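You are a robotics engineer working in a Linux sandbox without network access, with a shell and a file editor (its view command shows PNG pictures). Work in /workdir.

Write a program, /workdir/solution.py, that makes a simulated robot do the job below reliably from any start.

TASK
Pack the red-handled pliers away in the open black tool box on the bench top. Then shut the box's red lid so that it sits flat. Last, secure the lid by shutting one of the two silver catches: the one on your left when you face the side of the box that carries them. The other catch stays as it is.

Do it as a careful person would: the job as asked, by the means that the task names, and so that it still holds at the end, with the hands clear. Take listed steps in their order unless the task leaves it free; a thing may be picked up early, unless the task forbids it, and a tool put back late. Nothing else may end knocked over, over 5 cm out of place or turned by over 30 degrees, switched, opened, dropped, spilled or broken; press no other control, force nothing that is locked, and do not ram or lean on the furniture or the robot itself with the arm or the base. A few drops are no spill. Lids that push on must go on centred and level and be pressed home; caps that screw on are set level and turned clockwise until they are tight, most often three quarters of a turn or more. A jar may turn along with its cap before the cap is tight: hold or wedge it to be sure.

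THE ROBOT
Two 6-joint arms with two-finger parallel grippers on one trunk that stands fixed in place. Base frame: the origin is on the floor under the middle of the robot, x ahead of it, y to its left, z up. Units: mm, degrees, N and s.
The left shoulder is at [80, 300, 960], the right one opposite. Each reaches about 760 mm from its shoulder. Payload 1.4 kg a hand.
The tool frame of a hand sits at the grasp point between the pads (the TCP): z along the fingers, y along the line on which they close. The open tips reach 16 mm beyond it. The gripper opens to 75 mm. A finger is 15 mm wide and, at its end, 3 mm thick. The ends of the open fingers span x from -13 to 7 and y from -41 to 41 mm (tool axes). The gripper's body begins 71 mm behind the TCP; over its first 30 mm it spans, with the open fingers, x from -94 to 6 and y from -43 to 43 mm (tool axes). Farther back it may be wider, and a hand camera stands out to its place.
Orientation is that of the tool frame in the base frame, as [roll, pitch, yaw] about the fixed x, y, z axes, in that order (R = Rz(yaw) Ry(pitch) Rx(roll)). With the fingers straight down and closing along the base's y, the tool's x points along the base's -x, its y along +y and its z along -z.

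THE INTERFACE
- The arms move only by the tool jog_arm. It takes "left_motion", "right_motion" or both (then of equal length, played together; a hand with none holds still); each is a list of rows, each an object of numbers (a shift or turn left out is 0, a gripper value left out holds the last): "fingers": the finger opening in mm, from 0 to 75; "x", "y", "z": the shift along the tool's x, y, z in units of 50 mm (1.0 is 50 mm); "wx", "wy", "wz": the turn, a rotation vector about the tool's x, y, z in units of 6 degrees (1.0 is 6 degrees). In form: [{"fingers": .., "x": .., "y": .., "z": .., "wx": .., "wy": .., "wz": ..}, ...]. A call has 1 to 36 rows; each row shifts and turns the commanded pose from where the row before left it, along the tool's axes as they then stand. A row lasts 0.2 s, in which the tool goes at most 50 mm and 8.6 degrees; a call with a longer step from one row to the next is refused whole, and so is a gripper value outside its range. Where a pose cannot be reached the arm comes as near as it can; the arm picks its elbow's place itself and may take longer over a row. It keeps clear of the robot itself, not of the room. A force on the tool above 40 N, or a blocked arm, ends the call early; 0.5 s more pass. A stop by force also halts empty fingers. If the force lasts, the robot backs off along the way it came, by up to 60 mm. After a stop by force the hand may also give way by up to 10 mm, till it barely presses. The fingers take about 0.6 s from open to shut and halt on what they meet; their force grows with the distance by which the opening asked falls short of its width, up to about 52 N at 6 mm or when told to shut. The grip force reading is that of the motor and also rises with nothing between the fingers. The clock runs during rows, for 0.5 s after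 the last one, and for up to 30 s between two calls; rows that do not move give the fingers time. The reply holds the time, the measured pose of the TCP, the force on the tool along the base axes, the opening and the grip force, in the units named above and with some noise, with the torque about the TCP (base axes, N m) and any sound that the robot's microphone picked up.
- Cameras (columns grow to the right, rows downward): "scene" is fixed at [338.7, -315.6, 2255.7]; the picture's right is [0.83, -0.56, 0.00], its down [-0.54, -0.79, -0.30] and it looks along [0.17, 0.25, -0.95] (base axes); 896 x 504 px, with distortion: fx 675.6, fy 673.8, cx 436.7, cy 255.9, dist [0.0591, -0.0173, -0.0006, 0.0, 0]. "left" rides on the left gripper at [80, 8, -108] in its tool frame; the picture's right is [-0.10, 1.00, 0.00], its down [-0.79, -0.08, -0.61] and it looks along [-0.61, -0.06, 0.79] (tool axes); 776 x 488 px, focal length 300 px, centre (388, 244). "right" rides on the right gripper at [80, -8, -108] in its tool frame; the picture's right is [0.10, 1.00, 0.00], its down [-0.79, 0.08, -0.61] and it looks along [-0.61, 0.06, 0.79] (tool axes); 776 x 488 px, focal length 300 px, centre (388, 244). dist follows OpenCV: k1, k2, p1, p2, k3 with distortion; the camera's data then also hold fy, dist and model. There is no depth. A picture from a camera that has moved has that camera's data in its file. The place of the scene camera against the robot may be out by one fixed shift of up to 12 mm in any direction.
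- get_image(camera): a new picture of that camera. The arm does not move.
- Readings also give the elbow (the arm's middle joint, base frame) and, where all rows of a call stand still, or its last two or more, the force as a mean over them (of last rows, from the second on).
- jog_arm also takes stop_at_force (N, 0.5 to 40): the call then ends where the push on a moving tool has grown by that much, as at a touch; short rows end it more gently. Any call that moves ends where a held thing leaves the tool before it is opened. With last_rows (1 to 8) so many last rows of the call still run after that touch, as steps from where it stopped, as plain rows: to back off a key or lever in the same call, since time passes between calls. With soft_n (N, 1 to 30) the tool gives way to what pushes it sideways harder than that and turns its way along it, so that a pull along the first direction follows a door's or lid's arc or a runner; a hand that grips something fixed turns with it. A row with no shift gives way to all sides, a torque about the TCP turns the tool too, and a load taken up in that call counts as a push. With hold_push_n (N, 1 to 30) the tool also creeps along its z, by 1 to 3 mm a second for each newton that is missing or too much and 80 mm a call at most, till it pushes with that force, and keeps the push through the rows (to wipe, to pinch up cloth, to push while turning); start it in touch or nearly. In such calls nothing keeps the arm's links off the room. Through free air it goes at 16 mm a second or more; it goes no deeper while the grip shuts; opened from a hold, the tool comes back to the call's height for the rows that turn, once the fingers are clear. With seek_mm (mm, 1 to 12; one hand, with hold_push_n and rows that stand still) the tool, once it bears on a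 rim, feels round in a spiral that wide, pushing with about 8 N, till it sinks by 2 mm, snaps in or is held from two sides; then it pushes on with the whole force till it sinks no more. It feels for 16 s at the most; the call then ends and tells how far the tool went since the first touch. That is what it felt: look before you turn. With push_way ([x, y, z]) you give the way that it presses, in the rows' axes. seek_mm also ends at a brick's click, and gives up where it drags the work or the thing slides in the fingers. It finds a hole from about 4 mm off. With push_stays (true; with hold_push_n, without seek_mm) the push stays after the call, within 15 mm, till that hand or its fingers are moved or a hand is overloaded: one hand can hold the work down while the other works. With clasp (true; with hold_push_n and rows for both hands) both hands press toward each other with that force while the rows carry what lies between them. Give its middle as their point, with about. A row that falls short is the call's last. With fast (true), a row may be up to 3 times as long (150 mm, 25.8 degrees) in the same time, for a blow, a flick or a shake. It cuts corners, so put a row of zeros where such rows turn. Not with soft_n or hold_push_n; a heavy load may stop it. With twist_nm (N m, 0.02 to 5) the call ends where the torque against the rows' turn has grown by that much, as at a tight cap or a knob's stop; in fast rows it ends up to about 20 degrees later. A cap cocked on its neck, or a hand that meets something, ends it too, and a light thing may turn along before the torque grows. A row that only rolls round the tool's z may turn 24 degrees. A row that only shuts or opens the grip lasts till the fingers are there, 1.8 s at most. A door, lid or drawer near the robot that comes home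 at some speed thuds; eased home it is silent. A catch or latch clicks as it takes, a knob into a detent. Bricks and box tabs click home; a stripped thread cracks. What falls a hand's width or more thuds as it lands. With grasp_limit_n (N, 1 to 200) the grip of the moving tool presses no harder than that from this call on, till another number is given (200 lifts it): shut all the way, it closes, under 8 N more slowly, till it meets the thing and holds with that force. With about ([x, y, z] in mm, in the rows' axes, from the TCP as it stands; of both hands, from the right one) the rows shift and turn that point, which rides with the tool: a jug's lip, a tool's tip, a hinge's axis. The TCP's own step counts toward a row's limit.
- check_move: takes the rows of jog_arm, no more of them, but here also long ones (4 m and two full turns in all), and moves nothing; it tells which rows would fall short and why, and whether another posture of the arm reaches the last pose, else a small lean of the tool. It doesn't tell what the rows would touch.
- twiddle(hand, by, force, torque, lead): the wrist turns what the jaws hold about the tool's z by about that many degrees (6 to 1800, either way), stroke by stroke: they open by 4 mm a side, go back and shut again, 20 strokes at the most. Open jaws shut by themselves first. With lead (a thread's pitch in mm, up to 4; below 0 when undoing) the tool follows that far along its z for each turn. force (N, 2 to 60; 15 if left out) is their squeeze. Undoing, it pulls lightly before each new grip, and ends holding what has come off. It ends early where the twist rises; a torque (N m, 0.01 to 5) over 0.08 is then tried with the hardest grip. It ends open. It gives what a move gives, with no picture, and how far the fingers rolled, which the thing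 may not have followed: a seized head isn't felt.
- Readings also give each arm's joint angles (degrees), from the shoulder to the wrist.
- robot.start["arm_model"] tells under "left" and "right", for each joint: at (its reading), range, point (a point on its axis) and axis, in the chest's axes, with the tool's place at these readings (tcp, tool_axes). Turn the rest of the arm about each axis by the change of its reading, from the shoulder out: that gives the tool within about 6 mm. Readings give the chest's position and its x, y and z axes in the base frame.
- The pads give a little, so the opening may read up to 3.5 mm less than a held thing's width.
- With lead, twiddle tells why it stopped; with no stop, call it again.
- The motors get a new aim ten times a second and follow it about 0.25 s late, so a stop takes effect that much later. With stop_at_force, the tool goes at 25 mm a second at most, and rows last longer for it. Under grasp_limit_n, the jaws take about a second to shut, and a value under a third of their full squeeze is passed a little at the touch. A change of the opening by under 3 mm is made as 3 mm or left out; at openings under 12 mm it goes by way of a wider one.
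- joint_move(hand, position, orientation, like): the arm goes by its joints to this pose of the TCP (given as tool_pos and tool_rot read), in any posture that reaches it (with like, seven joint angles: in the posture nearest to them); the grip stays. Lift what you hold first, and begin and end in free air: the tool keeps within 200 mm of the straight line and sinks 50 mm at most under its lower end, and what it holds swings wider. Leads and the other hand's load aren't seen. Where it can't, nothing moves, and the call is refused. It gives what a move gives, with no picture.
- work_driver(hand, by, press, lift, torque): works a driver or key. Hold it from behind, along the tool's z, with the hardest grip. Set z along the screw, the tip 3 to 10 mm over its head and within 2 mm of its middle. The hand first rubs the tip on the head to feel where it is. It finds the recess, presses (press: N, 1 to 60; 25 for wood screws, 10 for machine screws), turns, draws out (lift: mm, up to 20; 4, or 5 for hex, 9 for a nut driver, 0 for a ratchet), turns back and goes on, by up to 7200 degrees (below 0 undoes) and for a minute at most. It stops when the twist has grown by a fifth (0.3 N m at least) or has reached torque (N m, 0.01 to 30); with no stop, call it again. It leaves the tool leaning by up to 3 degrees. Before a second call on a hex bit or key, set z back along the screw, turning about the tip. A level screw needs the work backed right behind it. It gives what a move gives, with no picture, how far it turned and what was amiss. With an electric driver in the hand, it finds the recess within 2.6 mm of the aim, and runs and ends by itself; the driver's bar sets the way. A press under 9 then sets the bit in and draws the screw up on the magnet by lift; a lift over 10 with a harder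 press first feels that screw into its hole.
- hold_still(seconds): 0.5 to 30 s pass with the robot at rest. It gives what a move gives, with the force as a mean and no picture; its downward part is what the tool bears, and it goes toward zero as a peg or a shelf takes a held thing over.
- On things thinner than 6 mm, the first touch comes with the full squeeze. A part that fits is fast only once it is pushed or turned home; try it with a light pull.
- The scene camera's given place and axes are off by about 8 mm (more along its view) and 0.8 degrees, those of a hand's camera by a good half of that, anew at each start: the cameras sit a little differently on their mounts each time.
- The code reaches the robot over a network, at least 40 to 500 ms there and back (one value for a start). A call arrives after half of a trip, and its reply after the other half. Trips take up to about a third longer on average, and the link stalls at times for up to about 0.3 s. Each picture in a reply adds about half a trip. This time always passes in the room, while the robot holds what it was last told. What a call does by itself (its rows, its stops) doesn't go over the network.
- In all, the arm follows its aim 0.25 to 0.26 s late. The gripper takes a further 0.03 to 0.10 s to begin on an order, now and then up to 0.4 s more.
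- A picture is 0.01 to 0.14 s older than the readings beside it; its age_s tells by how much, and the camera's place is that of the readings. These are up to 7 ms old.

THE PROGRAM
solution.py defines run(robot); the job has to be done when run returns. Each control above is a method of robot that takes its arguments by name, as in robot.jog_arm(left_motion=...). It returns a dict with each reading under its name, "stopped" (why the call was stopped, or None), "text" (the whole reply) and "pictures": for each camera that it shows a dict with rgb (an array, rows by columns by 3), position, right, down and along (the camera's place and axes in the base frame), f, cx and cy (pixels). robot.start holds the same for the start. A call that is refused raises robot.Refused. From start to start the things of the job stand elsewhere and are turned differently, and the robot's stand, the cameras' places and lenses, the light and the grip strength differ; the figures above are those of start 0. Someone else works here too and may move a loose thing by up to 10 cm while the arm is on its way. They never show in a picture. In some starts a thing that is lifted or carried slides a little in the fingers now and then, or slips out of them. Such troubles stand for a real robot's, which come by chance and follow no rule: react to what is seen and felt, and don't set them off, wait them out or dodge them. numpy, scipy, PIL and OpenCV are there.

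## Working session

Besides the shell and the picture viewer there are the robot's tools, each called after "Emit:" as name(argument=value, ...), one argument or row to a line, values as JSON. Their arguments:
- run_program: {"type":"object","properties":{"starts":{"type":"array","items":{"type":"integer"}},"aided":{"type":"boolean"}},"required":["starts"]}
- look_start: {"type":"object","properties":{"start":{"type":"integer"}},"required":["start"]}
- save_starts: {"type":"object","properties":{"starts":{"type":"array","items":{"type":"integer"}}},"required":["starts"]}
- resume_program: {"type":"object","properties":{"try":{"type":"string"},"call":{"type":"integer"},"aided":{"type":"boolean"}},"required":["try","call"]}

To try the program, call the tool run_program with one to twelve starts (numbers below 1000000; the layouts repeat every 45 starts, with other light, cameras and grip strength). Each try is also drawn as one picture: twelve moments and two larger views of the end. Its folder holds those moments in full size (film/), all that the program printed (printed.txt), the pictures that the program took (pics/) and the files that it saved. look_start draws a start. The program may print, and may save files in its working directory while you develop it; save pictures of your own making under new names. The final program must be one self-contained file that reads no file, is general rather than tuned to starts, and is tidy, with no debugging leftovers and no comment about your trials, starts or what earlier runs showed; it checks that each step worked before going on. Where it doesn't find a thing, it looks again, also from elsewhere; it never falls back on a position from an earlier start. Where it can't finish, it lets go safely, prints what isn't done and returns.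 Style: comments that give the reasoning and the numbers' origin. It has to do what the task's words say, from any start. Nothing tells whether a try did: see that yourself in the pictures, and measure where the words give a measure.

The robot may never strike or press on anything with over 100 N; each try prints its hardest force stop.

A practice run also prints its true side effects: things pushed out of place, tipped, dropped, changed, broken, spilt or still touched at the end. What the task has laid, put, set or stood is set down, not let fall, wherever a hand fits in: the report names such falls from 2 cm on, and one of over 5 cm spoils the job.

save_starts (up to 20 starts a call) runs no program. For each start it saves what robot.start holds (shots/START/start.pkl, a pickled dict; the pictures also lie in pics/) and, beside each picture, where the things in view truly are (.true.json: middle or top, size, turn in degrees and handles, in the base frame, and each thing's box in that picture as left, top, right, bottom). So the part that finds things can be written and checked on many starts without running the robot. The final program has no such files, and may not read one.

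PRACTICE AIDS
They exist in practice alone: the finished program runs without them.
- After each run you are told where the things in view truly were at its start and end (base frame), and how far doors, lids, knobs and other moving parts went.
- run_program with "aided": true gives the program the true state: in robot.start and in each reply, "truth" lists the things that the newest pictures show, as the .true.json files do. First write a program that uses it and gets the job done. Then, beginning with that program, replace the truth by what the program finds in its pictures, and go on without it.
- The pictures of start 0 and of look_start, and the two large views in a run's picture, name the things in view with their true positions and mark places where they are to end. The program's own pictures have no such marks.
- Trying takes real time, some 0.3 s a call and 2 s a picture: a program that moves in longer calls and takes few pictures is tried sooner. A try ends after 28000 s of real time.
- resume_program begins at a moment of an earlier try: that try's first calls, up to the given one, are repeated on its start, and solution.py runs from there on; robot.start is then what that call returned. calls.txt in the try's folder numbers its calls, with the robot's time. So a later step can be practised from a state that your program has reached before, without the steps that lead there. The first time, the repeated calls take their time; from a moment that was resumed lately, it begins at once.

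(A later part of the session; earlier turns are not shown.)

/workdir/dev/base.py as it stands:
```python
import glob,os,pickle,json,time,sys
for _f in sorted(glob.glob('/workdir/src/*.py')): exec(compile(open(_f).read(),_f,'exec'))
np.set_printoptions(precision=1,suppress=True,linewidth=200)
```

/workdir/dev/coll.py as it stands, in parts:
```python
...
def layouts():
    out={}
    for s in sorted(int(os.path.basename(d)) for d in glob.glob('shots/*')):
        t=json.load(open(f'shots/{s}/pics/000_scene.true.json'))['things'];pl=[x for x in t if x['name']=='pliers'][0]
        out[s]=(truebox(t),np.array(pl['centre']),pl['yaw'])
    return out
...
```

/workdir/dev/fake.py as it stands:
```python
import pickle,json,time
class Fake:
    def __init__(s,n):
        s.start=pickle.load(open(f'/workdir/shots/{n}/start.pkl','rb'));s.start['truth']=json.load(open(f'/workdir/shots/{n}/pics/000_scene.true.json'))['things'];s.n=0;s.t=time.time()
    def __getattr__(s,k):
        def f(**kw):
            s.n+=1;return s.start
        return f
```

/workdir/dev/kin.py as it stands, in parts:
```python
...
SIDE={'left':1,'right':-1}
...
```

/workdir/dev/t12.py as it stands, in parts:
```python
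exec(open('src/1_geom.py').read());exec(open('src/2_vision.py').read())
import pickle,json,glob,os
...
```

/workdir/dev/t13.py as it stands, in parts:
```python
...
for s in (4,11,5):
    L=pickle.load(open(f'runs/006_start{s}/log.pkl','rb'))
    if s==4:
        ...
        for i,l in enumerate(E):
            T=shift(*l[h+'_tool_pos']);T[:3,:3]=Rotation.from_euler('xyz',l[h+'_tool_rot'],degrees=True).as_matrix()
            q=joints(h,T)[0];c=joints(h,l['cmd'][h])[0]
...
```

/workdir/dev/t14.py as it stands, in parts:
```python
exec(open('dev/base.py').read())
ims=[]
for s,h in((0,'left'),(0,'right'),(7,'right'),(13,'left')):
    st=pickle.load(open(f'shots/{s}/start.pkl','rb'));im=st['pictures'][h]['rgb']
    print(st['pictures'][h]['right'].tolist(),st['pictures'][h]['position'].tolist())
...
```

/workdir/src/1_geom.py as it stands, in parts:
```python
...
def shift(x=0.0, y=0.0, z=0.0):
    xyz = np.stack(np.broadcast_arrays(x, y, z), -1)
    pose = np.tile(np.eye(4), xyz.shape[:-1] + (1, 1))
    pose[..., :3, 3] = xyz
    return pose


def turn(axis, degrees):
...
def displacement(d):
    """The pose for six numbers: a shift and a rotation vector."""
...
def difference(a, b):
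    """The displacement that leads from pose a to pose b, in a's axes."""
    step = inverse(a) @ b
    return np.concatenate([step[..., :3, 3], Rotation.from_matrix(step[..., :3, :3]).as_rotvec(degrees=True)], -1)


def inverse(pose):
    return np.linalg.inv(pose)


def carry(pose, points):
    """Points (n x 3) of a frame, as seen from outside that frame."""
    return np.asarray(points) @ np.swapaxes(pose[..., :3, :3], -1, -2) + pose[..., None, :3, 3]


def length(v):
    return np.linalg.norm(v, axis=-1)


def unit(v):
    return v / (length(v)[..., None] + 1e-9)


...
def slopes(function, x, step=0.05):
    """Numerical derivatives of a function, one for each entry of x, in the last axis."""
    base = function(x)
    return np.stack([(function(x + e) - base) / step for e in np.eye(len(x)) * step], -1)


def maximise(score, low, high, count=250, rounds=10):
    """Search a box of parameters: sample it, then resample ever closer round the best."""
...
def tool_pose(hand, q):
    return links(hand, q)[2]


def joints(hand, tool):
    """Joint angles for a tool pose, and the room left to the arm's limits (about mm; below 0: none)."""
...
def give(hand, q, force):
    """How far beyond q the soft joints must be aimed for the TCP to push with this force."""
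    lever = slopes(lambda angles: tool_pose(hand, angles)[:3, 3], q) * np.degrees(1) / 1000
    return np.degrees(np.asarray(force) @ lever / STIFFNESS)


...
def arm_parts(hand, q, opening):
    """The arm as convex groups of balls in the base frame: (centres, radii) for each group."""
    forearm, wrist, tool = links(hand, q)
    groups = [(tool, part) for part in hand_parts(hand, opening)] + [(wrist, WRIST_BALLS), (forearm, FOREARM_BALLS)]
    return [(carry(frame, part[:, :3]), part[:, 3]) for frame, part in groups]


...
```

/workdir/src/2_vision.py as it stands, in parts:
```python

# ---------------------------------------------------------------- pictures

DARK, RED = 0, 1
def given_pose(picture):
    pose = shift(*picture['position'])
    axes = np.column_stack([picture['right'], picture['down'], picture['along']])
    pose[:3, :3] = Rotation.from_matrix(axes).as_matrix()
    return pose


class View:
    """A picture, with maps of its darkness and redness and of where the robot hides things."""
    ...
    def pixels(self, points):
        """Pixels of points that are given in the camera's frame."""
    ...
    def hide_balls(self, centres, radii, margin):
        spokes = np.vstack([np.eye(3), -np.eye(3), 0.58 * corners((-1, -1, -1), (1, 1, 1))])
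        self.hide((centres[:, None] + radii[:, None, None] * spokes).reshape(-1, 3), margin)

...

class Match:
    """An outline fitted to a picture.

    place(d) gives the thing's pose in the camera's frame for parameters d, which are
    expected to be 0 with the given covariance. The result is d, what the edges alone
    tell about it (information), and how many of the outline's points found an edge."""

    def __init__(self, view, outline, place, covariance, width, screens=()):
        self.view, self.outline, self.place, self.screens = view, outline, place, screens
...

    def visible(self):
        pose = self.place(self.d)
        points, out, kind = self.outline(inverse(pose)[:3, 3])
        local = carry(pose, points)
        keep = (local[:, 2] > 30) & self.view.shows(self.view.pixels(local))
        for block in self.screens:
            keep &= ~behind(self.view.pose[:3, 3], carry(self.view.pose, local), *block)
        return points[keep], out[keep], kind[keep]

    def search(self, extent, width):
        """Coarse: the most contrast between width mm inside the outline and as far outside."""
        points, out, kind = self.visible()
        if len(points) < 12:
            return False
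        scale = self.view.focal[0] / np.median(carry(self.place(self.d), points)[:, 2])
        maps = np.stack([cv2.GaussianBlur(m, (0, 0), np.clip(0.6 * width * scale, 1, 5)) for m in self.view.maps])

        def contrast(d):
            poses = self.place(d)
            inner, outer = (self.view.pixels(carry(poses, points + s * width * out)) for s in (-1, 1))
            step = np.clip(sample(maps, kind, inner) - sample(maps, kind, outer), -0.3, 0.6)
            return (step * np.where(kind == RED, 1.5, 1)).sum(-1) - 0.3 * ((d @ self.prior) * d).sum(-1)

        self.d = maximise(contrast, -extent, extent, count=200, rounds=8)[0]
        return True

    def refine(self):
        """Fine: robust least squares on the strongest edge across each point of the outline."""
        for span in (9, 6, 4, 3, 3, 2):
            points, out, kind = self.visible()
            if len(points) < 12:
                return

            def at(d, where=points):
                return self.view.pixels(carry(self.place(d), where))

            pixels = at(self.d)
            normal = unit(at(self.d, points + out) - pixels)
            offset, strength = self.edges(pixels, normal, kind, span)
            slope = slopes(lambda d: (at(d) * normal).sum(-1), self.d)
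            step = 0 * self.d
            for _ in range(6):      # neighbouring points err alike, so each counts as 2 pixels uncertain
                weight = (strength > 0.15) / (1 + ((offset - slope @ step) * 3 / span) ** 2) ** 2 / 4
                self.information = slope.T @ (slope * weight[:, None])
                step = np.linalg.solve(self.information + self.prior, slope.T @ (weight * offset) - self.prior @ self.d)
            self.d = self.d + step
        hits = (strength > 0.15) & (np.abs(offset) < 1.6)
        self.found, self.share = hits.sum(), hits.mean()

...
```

View /workdir/pics/a.png

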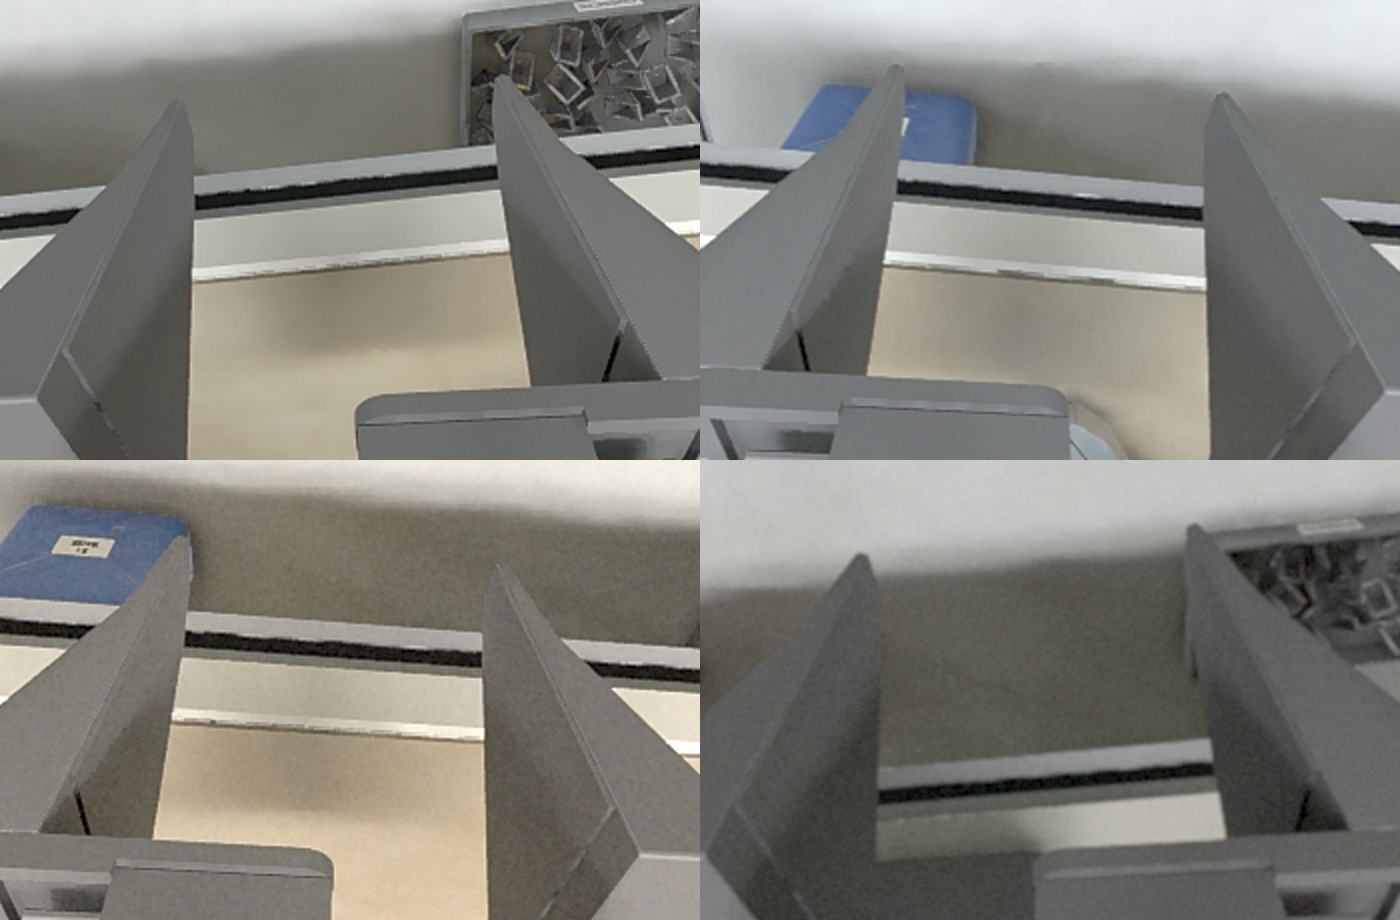

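```bash
cd /workdir; cat > dev/t15.py <<'E'
exec(open('dev/base.py').read())
ims=[];C={}
for s in (4,11,5):
    L=pickle.load(open(f'runs/006_start{s}/log.pkl','rb'))
    for h in SIDE:
        P=[l for l in L if l.get('cam')==h]
        st=np.array([p['pic']['rgb'][...,0] for p in P],np.float32)
        m=np.sort(st,0)[-3:].mean(0)
        l=P[0]['state'];T=shift(*l[h+'_tool_pos']);T[:3,:3]=Rotation.from_euler('xyz',l[h+'_tool_rot'],degrees=True).as_matrix()
        C[s,h]=dict(P[0]['pic'],rgb=np.repeat(m[...,None],3,2),mount=inverse(T)@given_pose(P[0]['pic']))
        ims.append(cv2.resize(m[170:380,200:590].astype(np.uint8),None,fx=1.5,fy=1.5))
pickle.dump(C,open('dev/C.pkl','wb'))
cv2.imwrite('pics/a.png',np.vstack([np.hstack(ims[i:i+2]) for i in (0,2,4)]))
E
timeout 120 python3 dev/t15.py; timeout 500 python3 dev/t10.py
```

```text
4 left {'f': 300.3, 'cx': 388.0, 'cy': 244.0} [  80.2    8.  -108. ] [0.4 0.6 0.2] [0. 0. 0.]
   dq [ 0.7  0.4 -1.4  2.   2.3 -1.2] mount [ 1.5  2.5 10.4 -0.  -0.1  0. ] lens [0. 0. 0. 0.] px [1.3 2.4 1.1 1.5 2.1 1.5 1.8 1.3 1.  1.1 1.3 3.2 2. ]
   dq [ 0.7  0.2 -1.1  1.9  2.3 -1.1] mount [-0.7  0.9 14.7 -0.2 -0.2  0. ] lens [-2.   0.5 -0.5 -0.7] px [1.1 2.1 0.9 1.3 1.8 1.5 1.6 1.4 0.9 1.3 1.1 3.2 1.8]
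4 right {'f': 300.3, 'cx': 388.0, 'cy': 244.0} [  79.7   -7.8 -106.3] [0.5 0.4 0.2] [0. 0. 0.]
   dq [-0.1 -0.4  0.1  0.9  0.4  0.9] mount [ 1.5  2.  10.6 -0.6 -0.1  0. ] lens [0. 0. 0. 0.] px [1.  2.2 0.8 1.1 0.7 1.3 1.1 0.9 0.5 2.5 2.4 1.7 6.5 1.4]
   dq [-0.1 -0.4  0.2  0.8  0.4  0.9] mount [ 3.7 -0.1  8.4 -0.4  0.3  0. ] lens [ 0.9  0.3 -2.1 -2.3] px [1.  2.3 0.7 1.  0.6 1.3 1.3 0.9 0.6 2.5 2.1 1.6 6.4 1.3]
11 left {'f': 300.3, 'cx': 388.0, 'cy': 244.0} [  80.2    7.5 -108. ] [0.4 0.5 0.2] [0.1 0.  0. ]
   dq [-0.5  0.9 -1.   2.4 -1.2  0. ] mount [-3.8 -0.3  9.2  0.2 -0.3  0. ] lens [0. 0. 0. 0.] px [1.8 1.8 1.7 1.3 1.  1.8 1.8 1.6 2.6 1.9 1.3 1.9 3.5 1.3]
   dq [-0.5  1.  -1.2  2.4 -1.2  0. ] mount [-2.1  0.4 10.8  0.   0.4 -0. ] lens [-0.1  0.4  1.  -4.7] px [1.7 1.5 1.5 1.1 0.7 1.6 1.9 1.7 2.6 1.9 1.5 1.8 3.3 1.1]
11 right {'f': 300.3, 'cx': 388.0, 'cy': 244.0} [  80.    -6.8 -107.9] [1.  0.5 0.2] [0. 0. 0.]
   dq [ 0.6 -0.3 -0.1 -1.4  1.  -1.9] mount [ 2.7  4.9 -8.8  0.  -0.4 -0.1] lens [0. 0. 0. 0.] px [1.8 1.3 1.3 0.8 0.9 1.9 2.6 1.9 1.  2.1 1.3 2.4 1.  1.1]
   dq [ 0.7 -0.3  0.1 -1.6  1.  -2.3] mount [ 5.7  6.2 -9.3 -0.5  0.7 -0.1] lens [ 0.9  1.3  3.8 -5.3] px [1.7 1.4 1.1 0.9 0.9 1.9 2.3 1.3 1.  2.2 1.3 2.5 1.  1.2]
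5 left {'f': 300.3, 'cx': 388.0, 'cy': 244.0} [  80.3    7.7 -108.1] [0.4 0.7 0.3] [0.  0.1 0.1]
   dq [ 1.3  0.4 -1.1  0.9  3.3 -1. ] mount [ 3.  -1.7 -5.5  0.2  0.3  0. ] lens [0. 0. 0. 0.] px [7.9 1.1 1.2 1.4 2.1 2.2 0.9 2.1 2.1 1.4 1.7 3.3 1.4]
   dq [ 1.3  0.4 -0.9  0.8  3.3 -1. ] mount [ 2.5 -1.1 -2.1  0.2  0.7  0. ] lens [-0.8  0.1  0.2 -2.8] px [7.6 0.9 1.2 1.5 2.  2.  0.9 2.3 2.1 1.4 1.5 3.4 1.4]
5 right {'f': 300.3, 'cx': 388.0, 'cy': 244.0} [  80.3   -7.6 -105.7] [0.8 0.7 0.4] [0. 0. 0.]
   dq [-0.1  0.  -0.1 -0.1  0.1  1.1] mount [-6.6  6.3 -5.8  0.2 -0.8 -0. ] lens [0. 0. 0. 0.] px [1.5 1.  1.3 1.8 1.7 1.7 1.8 1.3 2.5 1.3 2.1 1.6]
   dq [-0.1  0.1 -0.1 -0.1  0.2  1.1] mount [-2.3  6.7 -7.9  0.2 -0.1 -0. ] lens [ 1.   0.6  0.8 -4.5] px [1.5 0.9 1.5 1.6 1.5 1.3 1.6 1.2 3.3 1.1 2.  1.4]
```

View /workdir/pics/a.png

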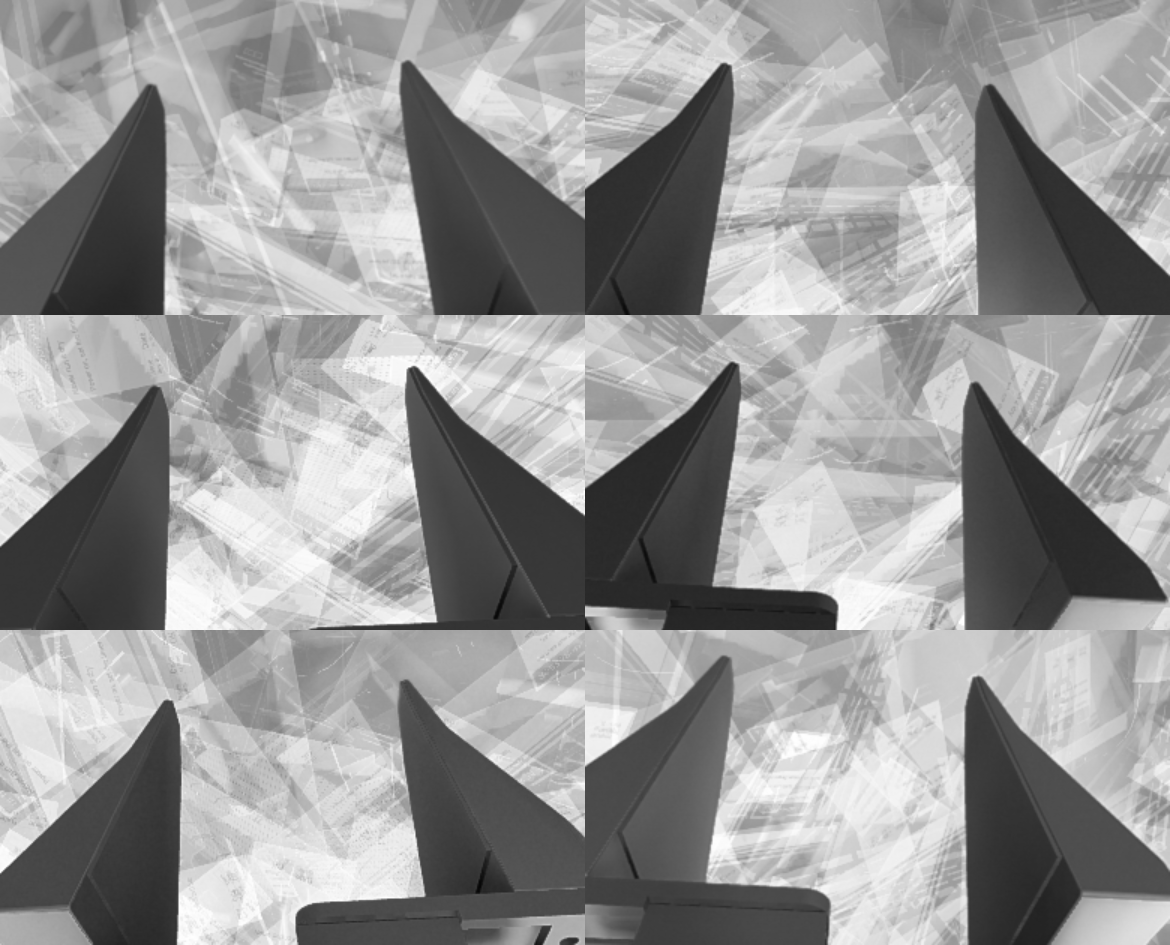

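```bash
cd /workdir; cat > dev/t16.py <<'E'
exec(open('dev/base.py').read())
from scipy.optimize import least_squares
C=pickle.load(open('dev/C.pkl','rb'));D=[]
for k,p in C.items():
    v=View(p);m=cv2.GaussianBlur(p['rgb'][...,0].astype(np.float32),(0,0),.7)
    thr=(np.median(m[150:200,300:480])+np.median(m[280:300,290:300]))/2
    big=cv2.resize(m,None,fx=4,fy=4,interpolation=cv2.INTER_LINEAR)
    n,lab=cv2.connectedComponents((big<thr).astype(np.uint8));mask=np.isin(lab,[lab[290*4,295*4],lab[290*4,500*4]])
    cs=np.vstack([c[:,0] for c in cv2.findContours(mask.astype(np.uint8),cv2.RETR_LIST,cv2.CHAIN_APPROX_NONE)[0]])[::4]
    u=(cs+.5)/4-.5;u=u[(u[:,1]<310)&(u[:,0]>225)&(u[:,0]<555)];D.append((k,v,p['mount'],u))
def shape(s):
    return np.array([(s[0],0,-45),(s[1],0,s[2]),(s[3],0,16),(6,0,16),(6,3,16),(6,s[4],s[5]),(s[7],s[6],-45)],float)
def res(x,each=False):
    out=[];S=shape(x[:8])
    for i,(k,v,M,u) in enumerate(D):
        T=inverse(M@displacement(x[8+6*i:14+6*i]));ds=[]
        for sd in(-1,1):
            P=v.pixels(carry(T,(S+[0,37.45,0])*[1,sd,1]))
            for j in range(6):
                a,b=P[j],P[j+1];t=np.clip((u-a)@(b-a)/((b-a)@(b-a)),-5 if j==0 else 0,5 if j==5 else 1);ds.append(length(u-a-t[:,None]*(b-a)))
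        out.append(np.min(ds,0))
    return out if each else np.r_[np.concatenate(out)/2,(x[8:].reshape(-1,6)/[5,5,8,.45,.45,.45]).ravel(),x[7]/3-2]
x=np.r_[-60,-13,4,-5,6,-10,20,5,np.zeros(36)]
for i,(k,v,M,u) in enumerate(D):
    best=min(((a,b,c) for a in range(-9,10,3) for b in range(-9,10,3) for c in(-5,5,12)),key=lambda t:np.minimum(res(np.r_[x[:8+6*i],t,x[11+6*i:]],1)[i],10).sum());x[8+6*i:11+6*i]=best
x=least_squares(res,x,loss='soft_l1',f_scale=.5,max_nfev=100).x
print(shape(x[:8]));print(x[8:].reshape(-1,6));print([np.median(r).round(2) for r in res(x,1)])
E
timeout 400 python3 dev/t16.py
```

```text
[[-81.4   0.  -45. ]
 [-26.1   0.   32. ]
 [ -1.2   0.   16. ]
 [  6.    0.   16. ]
 [  6.    3.   16. ]
 [  6.  -11.7  -7. ]
 [  9.4  -7.9 -45. ]]
[[ -3.8  17.7  30.9   6.6   2.3  -0.3]
 [ -7.7  16.5 -41.6 -71.    3.2 -17.2]
 [ -2.3  18.1  31.5   5.5   1.8  -0.9]
 [ -0.4  11.7 -69.3 -61.1   1.2   0.1]
 [ -4.4  24.9  20.7   8.    1.5  -0.7]
 [ 10.9  15.3 -45.1 -52.   -6.3  -2.4]]
[np.float64(0.92), np.float64(16.44), np.float64(1.03), np.float64(17.54), np.float64(0.86), np.float64(12.53)]/workdir/dev/t16.py:20: RuntimeWarning: invalid value encountered in divide
  a,b=P[j],P[j+1];t=np.clip((u-a)@(b-a)/((b-a)@(b-a)),-5 if j==0 else 0,5 if j==5 else 1);ds.append(length(u-a-t[:,None]*(b-a)))
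```

```bash
cd /workdir; python3 - <<'E'
s=open('dev/t16.py').read()
s=s.replace("thr=(np.median(m[150:200,300:480])+np.median(m[280:300,290:300]))/2","thr=(np.median(m[150:200,300:480])+np.percentile(m[280:310,230:550],25))/2")
s=s.replace("mask=np.isin(lab,[lab[290*4,295*4],lab[290*4,500*4]])","mask=np.isin(lab,[j for j in np.unique(lab[1200,900:2200]) if j and (lab==j).sum()>30000])")
s=s.replace("x=least_squares(res,x,","print(x[8:].reshape(-1,6),[np.median(r).round(2) for r in res(x,1)]);x=least_squares(res,x,")
s+='''
ims=[]
for i,(k,v,M,u) in enumerate(D):
    im=cv2.resize(C[k]['rgb'][170:330,200:590].astype(np.uint8),None,fx=1.5,fy=1.5);T=inverse(M@displacement(x[8+6*i:14+6*i]))
    for a in u: cv2.circle(im,tuple(((a-(200,170))*1.5).astype(int).tolist()),0,(0,255,0))
    for sd in(-1,1): cv2.polylines(im,[((v.pixels(carry(T,(shape(x[:8])+[0,37.45,0])*[1,sd,1]))-(200,170))*1.5).astype(np.int32)],False,(0,0,255))
    ims.append(im)
cv2.imwrite('pics/a.png',np.vstack([np.hstack(ims[i:i+2]) for i in (0,2,4)]))
'''
open('dev/t16.py','w').write(s)
E
timeout 400 python3 dev/t16.py
```

```text
[[ 0. -3.  5.  0.  0.  0.]
 [ 3. -6. 12.  0.  0.  0.]
 [ 0.  0.  5.  0.  0.  0.]
 [ 3.  0.  5.  0.  0.  0.]
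 [-3.  0. -5.  0.  0.  0.]
 [ 3.  9.  5.  0.  0.  0.]] [np.float64(1.12), np.float64(2.31), np.float64(1.9), np.float64(2.15), np.float64(1.81), np.float64(1.93)]
[[-46.2   0.  -45. ]
 [-15.6   0.    3.7]
 [ -3.9   0.   16. ]
 [  6.    0.   16. ]
 [  6.    3.   16. ]
 [  6.    7.2  -9.9]
 [  6.3  21.6 -45. ]]
[[ 0.5 -5.1  7.5  0.1  0.   0.3]
 [ 2.  -5.1  9.5  0.4  0.1  0.3]
 [ 0.5 -2.8  8.4 -0.2  0.  -0.5]
 [ 1.9  0.7 -0.3 -0.   0.5  0.1]
 [-1.1 -0.4 -3.4  0.3 -0.4 -0. ]
 [ 3.4  7.1  3.3 -0.4  0.3  0.3]]
[np.float64(0.16), np.float64(0.16), np.float64(0.19), np.float64(0.17), np.float64(0.14), np.float64(0.16)]
```

View /workdir/pics/a.png

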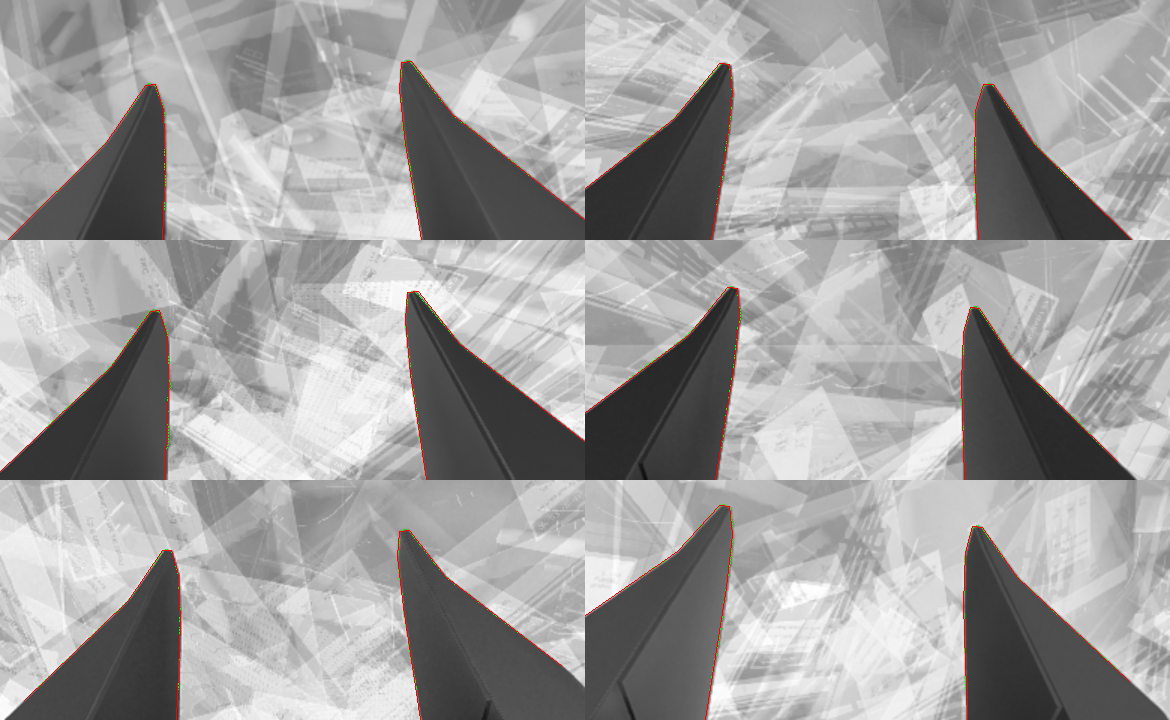

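```bash
cd /workdir; python3 - <<'E'
s=open('src/2_vision.py').read()
a=s.index('class Match:');b=s.index('    def visible(self):')
s=s[:a]+'''def fingers_outline(opening):
    """The outline of the fingers as their own camera sees it, in the tool's frame."""
    profile = np.array([(-46.2, 0, -45), (-15.6, 0, 3.7), (-3.9, 0, 16), (6, 0, 16), (6, 3, 16), (6, 7.2, -9.9), (6.3, 21.6, -45)])
    pieces = [(a + (b - a) * (k + 0.5) / count, b - a)
              for a, b, count in zip(profile, profile[1:], (10, 4, 3, 3, 8, 8)) for k in range(count)]

    def outline(eye):
        points, outs = [], []
        for side in (-1, 1):
            place, along = np.moveaxis((np.array(pieces) + [(0, opening / 2, 0), (0, 0, 0)]) * (1, side, 1), 1, 0)
            points.append(place)
            outs.append(side * unit(np.cross(eye - place, along)))
        return np.vstack(points), np.vstack(outs), np.full(2 * len(pieces), DARK)

    return outline


class Match:
    """An outline fitted to a picture.

    place(d) gives the thing's pose in the camera's frame for so many parameters d, each
    expected to be 0 give or take 1. The result is d, what the edges alone tell about it
    (information), and how many of the outline's visible points found an edge."""

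    def __init__(self, view, outline, place, count, width, screens=()):
        self.view, self.outline, self.place, self.screens = view, outline, place, screens
        self.d = np.zeros(count)
        self.information, self.found, self.share, self.seen = np.zeros((count, count)), 0, 0.0, 0
        if self.search(width):
            self.refine()

'''+s[b:]
s=s.replace("def search(self, extent, width):","def search(self, width):")
s=s.replace("- 0.3 * ((d @ self.prior) * d).sum(-1)","- 0.3 * (d * d).sum(-1)")
s=s.replace("maximise(contrast, -extent, extent, count=200, rounds=8)[0]","maximise(contrast, self.d - 2.5, self.d + 2.5, count=200, rounds=8)[0]")
s=s.replace("np.linalg.solve(self.information + self.prior, slope.T @ (weight * offset) - self.prior @ self.d)","np.linalg.solve(self.information + np.eye(len(step)), slope.T @ (weight * offset) - self.d)")
s=s.replace("self.found, self.share = hits.sum(), hits.mean()","self.found, self.seen, self.share = hits.sum(), len(hits), hits.mean()")
s=s.replace("slopes(lambda d: (at(d) * normal).sum(-1), self.d)","slopes(lambda d: (at(d) * normal).sum(-1), self.d, 0.01)")
open('src/2_vision.py','w').write(s)
E
cat > src/3_rig.py <<'E'


# ---------------------------------------------------------------- what the robot knows
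# The fingertips lie up to 20 mm from where the motors read them, and the cameras are not
# quite where they are said to be. One Kalman filter therefore estimates, from every picture,
# the places of the things together with the joints' offsets and the cameras' errors.

BOX, PLIERS, SCENE = slice(0, 3), slice(3, 6), slice(6, 12)
OFFSETS = {'left': slice(12, 18), 'right': slice(24, 30)}
MOUNT = {'left': slice(18, 24), 'right': slice(30, 36)}
OFFSET_SPREAD = np.array([0.7, 0.8, 1.0, 2.2, 2.2, 2.2])    # adds up to the stated 2 to 6 degrees at the hand
MOUNT_SPREAD = np.array([4.5, 4.5, 7, 0.45, 0.45, 0.45])    # a good half of the scene camera's stated errors
SCENE_SPREAD = np.array([10, 10, 14, 0.7, 0.7, 0.7])
FRICTION = np.array([0.15, 0.42, 0.38, 0.42, 0.3, 0.27])    # a little under the degrees by which each joint trails


def lying(place, height):
    """The pose of a thing that lies at place = (x, y, yaw)."""
    place = np.asarray(place, float)
    return shift(place[..., 0], place[..., 1], height) @ turn('z', place[..., 2])


def box_pose(x):
    return lying(x[BOX], BENCH)


class Belief:
    def __init__(self, x, covariance):
        self.x, self.covariance = x, covariance

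    def reset(self, part, value, spread):
        """A belief in which this part is known only so roughly, as after a thing was moved."""
        x, covariance = self.x.copy(), self.covariance.copy()
        x[part] = value
        covariance[part, :] = covariance[:, part] = 0
        covariance[part, part] = np.diag(np.square(spread))
        return Belief(x, covariance)

    def observe(self, view, outline, relative, slack, width, screens=()):
        """Match an outline whose pose in the camera's frame is relative(x), give or take slack (mm, degrees).

        Returns the match and the belief that follows from it."""
        expected = relative(self.x)
        slope = slopes(lambda x: difference(expected, relative(x)), self.x)
        root = np.linalg.cholesky(slope @ self.covariance @ slope.T + np.diag(np.repeat(slack, 3) ** 2))
        match = Match(view, outline, lambda d: expected @ displacement(d @ root.T), 6, width, screens)
        gain = self.covariance @ slope.T @ np.linalg.inv(root).T
        learnt = np.eye(6) - np.linalg.inv(np.eye(6) + match.information)
        return match, Belief(self.x + gain @ match.d, self.covariance - gain @ learnt @ gain.T)


class Rig:
    """The robot, moved and read in true coordinates as far as the belief knows them."""

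    def __init__(self, robot):
        self.robot, self.reading = robot, robot.start
        arm = np.r_[OFFSET_SPREAD, MOUNT_SPREAD]
        self.belief = Belief(np.zeros(36), np.diag(np.r_[np.ones(6), SCENE_SPREAD, arm, arm] ** 2))
        self.mount = {hand: inverse(self.read_pose(hand)) @ given_pose(robot.start['pictures'][hand]) for hand in SIDE}
        self.command = {hand: self.read_angles(hand) for hand in SIDE}
        self.lag = {hand: np.zeros(6) for hand in SIDE}
        self.bias = {hand: np.zeros(6) for hand in SIDE}

    def read_pose(self, hand):
        pose = shift(*self.reading[hand + '_tool_pos'])
        pose[:3, :3] = Rotation.from_euler('xyz', self.reading[hand + '_tool_rot'], degrees=True).as_matrix()
        return pose

    def read_angles(self, hand):
        """From the tool's pose, which is read more finely than the joints are."""
        return joints(hand, self.read_pose(hand))[0]

    def angles(self, hand):
        return self.read_angles(hand) + self.belief.x[OFFSETS[hand]]

    def tool(self, hand):
        return tool_pose(hand, self.angles(hand))

    def opening(self, hand):
        return self.reading[hand + '_width']

    def picture(self, camera):
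        """A new view, and the camera's pose as a function of the filter's state."""
        view = View(self.robot.get_image(camera=camera)['pictures'][camera])
        if camera == 'scene':
            def pose(x):
                return view.given @ displacement(x[SCENE])
        else:
            q = joints(camera, view.given @ inverse(self.mount[camera]))[0]

            def pose(x):
                return tool_pose(camera, q + x[OFFSETS[camera]]) @ self.mount[camera] @ displacement(x[MOUNT[camera]])
        view.pose, view.pose_for = pose(self.belief.x), pose
        for hand in SIDE:
            for centres, radii in arm_parts(hand, self.angles(hand), self.opening(hand))[:4 if hand == camera else None]:
                view.hide_balls(centres, radii, 6)
        return view

    def learn_mount(self, hand, views):
        """The fingers stand still in their camera's pictures, and stay dark where all else is bright at times."""
        view = views[0]
        view.maps, view.hidden = np.min([v.maps for v in views], 0), 0 * view.hidden
        match, belief = self.belief.observe(view, fingers_outline(self.opening(hand)),
                                            lambda x: inverse(self.mount[hand] @ displacement(x[MOUNT[hand]])), (0.4, 0.1), 2)
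        if match.share > 0.7:
            self.belief = belief
        return match.share > 0.7

    def jog(self, hand, rows, **options):
        self.reading = self.robot.jog_arm(**{hand + '_motion': rows}, **options)
        return not self.reading['stopped'] and 'out of reach' not in self.reading['text']

    def grip(self, hand, opening, force=200):
        self.jog(hand, [{'fingers': float(opening)}, {}, {}], grasp_limit_n=force)
        return self.opening(hand)

    def aim(self, hand, commands, pace=30, **options):
        """Lead the motors through these joint angles at so many mm a row; False if the robot stopped short."""
        commands = np.vstack([self.command[hand], np.clip(commands, JOINT_LOW, JOINT_HIGH)])
        fine = resample(commands, np.linspace(0, 1, 20 * len(commands)))
        poses = tool_pose(hand, fine)
        steps = difference(poses[:-1], poses[1:])
        cost = np.r_[0, np.cumsum(np.maximum(length(steps[:, :3]) / pace, length(steps[:, 3:]) / min(7, pace / 3)) + 1e-9)]
        count = int(cost[-1]) + 2
        marks = np.r_[0, np.linspace(0.4 / count, 1 - 0.4 / count, count), 1] * cost[-1]    # short first and last rows
        fine = resample(fine, np.interp(marks, cost, np.linspace(0, 1, len(fine))))
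        poses = tool_pose(hand, fine)
        steps = difference(poses[:-1], poses[1:]) / (50, 50, 50, 6, 6, 6)
        rows = [dict(zip(('x', 'y', 'z', 'wx', 'wy', 'wz'), step.tolist())) for step in steps] + [{}]
        # The offsets change a little with the posture.
        self.belief.covariance[OFFSETS[hand], OFFSETS[hand]] += np.diag(OFFSET_SPREAD ** 2) * cost[-1] * pace / 60000
        for first in range(0, len(rows), 36):
            if not self.jog(hand, rows[first:first + 36], **options):
                self.command[hand] = self.read_angles(hand)     # a stop leaves the aim where the tool has got to
                self.lag[hand], self.bias[hand] = np.zeros(6), np.zeros(6)
                return False
        self.command[hand] = commands[-1]
        return True

    def follow(self, hand, path, pace=30, push=None, **options):
        """Go through these true joint angles, leading each joint by its friction; push is a force (N) at each."""
        commands, last = [], self.angles(hand)
        for q, force in zip(path, np.broadcast_to(np.zeros(3) if push is None else push, (len(path), 3))):
            self.lag[hand] = np.clip(self.lag[hand] + 3 * (q - last), -FRICTION, FRICTION)
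            commands.append(q - self.belief.x[OFFSETS[hand]] + self.bias[hand] + self.lag[hand]
                            + (give(hand, q, force) if force.any() else 0))
            last = q
        return self.aim(hand, commands, pace, **options)

    def settle(self, hand, tool, tolerance=1.5):
        """In free air, work off what the soft joints are short of this pose."""
        q = joints(hand, tool)[0]
        for _ in range(5):
            if length(self.tool(hand)[:3, 3] - tool[:3, 3]) < tolerance:
                break
            self.bias[hand] = np.clip(self.bias[hand] + 0.8 * (q - self.angles(hand)), -2.5, 2.5)
            self.follow(hand, [q], 8)

    def line(self, hand, tool, pace=10, push=None, **options):
        """Straight to a pose."""
        here = self.tool(hand)
        poses = here @ displacement(np.linspace(0, 1, 9)[1:, None] * difference(here, tool))
        return self.follow(hand, joints(hand, poses)[0], pace, push, **options)


def resample(points, shares):
    return np.stack([np.interp(shares, np.linspace(0, 1, len(points)), column) for column in points.T], -1)
E
cat > dev/t17.py <<'E'
exec(open('dev/base.py').read())
exec(open('dev/fake.py').read())
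C=pickle.load(open('dev/C.pkl','rb'))
for (s,h),p in C.items():
    r=Rig(Fake(s));r.mount[h]=p['mount'];v=View(p);t=time.time()
    print(s,h,r.learn_mount(h,[v]),r.belief.x[MOUNT[h]],np.sqrt(np.diag(r.belief.covariance))[MOUNT[h]],round(time.time()-t,2))
E
timeout 100 python3 dev/t17.py
```

```text
4 left True [ 0.4 -4.8  6.9  0.1  0.1  0.2] [1.1 0.9 0.8 0.3 0.4 0.3] 0.05
4 right True [ 1.8 -5.3  8.7  0.1  0.2  0.1] [1.1 1.  0.7 0.4 0.4 0.3] 0.04
11 left True [ 0.9 -2.2  7.7  0.  -0.1 -0.2] [1.1 1.  0.8 0.4 0.4 0.3] 0.04
11 right True [ 2.7  0.7 -0.9 -0.   0.2  0.1] [1.1 1.  0.8 0.4 0.4 0.3] 0.04
5 left True [-1.7 -0.6 -3.9  0.1 -0.1  0. ] [1.1 1.  0.8 0.4 0.4 0.3] 0.04
5 right True [ 3.7  7.4  2.8 -0.3  0.2  0.2] [1.1 1.  0.8 0.3 0.4 0.3] 0.04
```

```bash
cd /workdir; cat > dev/t18.py <<'E'
exec(open('dev/base.py').read())
ims=[]
for s in range(30):
    st=pickle.load(open(f'shots/{s}/start.pkl','rb'));im=st['pictures']['scene']['rgb']
    T=[t for t in json.load(open(f'shots/{s}/pics/000_scene.true.json'))['things'] if t['name']=='pliers']
    if not T: ims.append(np.zeros((220,220,3),np.uint8));continue
    b=T[0]['box'];c=((b[0]+b[2])/2,(b[1]+b[3])/2)
    ims.append(cv2.resize(cv2.getRectSubPix(im[...,::-1].copy(),(110,110),c),None,fx=2,fy=2,interpolation=cv2.INTER_CUBIC));cv2.putText(ims[-1],str(s),(2,14),0,.5,(255,255,255))
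cv2.imwrite('pics/a.png',np.vstack([np.hstack(ims[i:i+6]) for i in range(0,30,6)]))
E
timeout 100 python3 dev/t18.py
```

```text
(no output)
```

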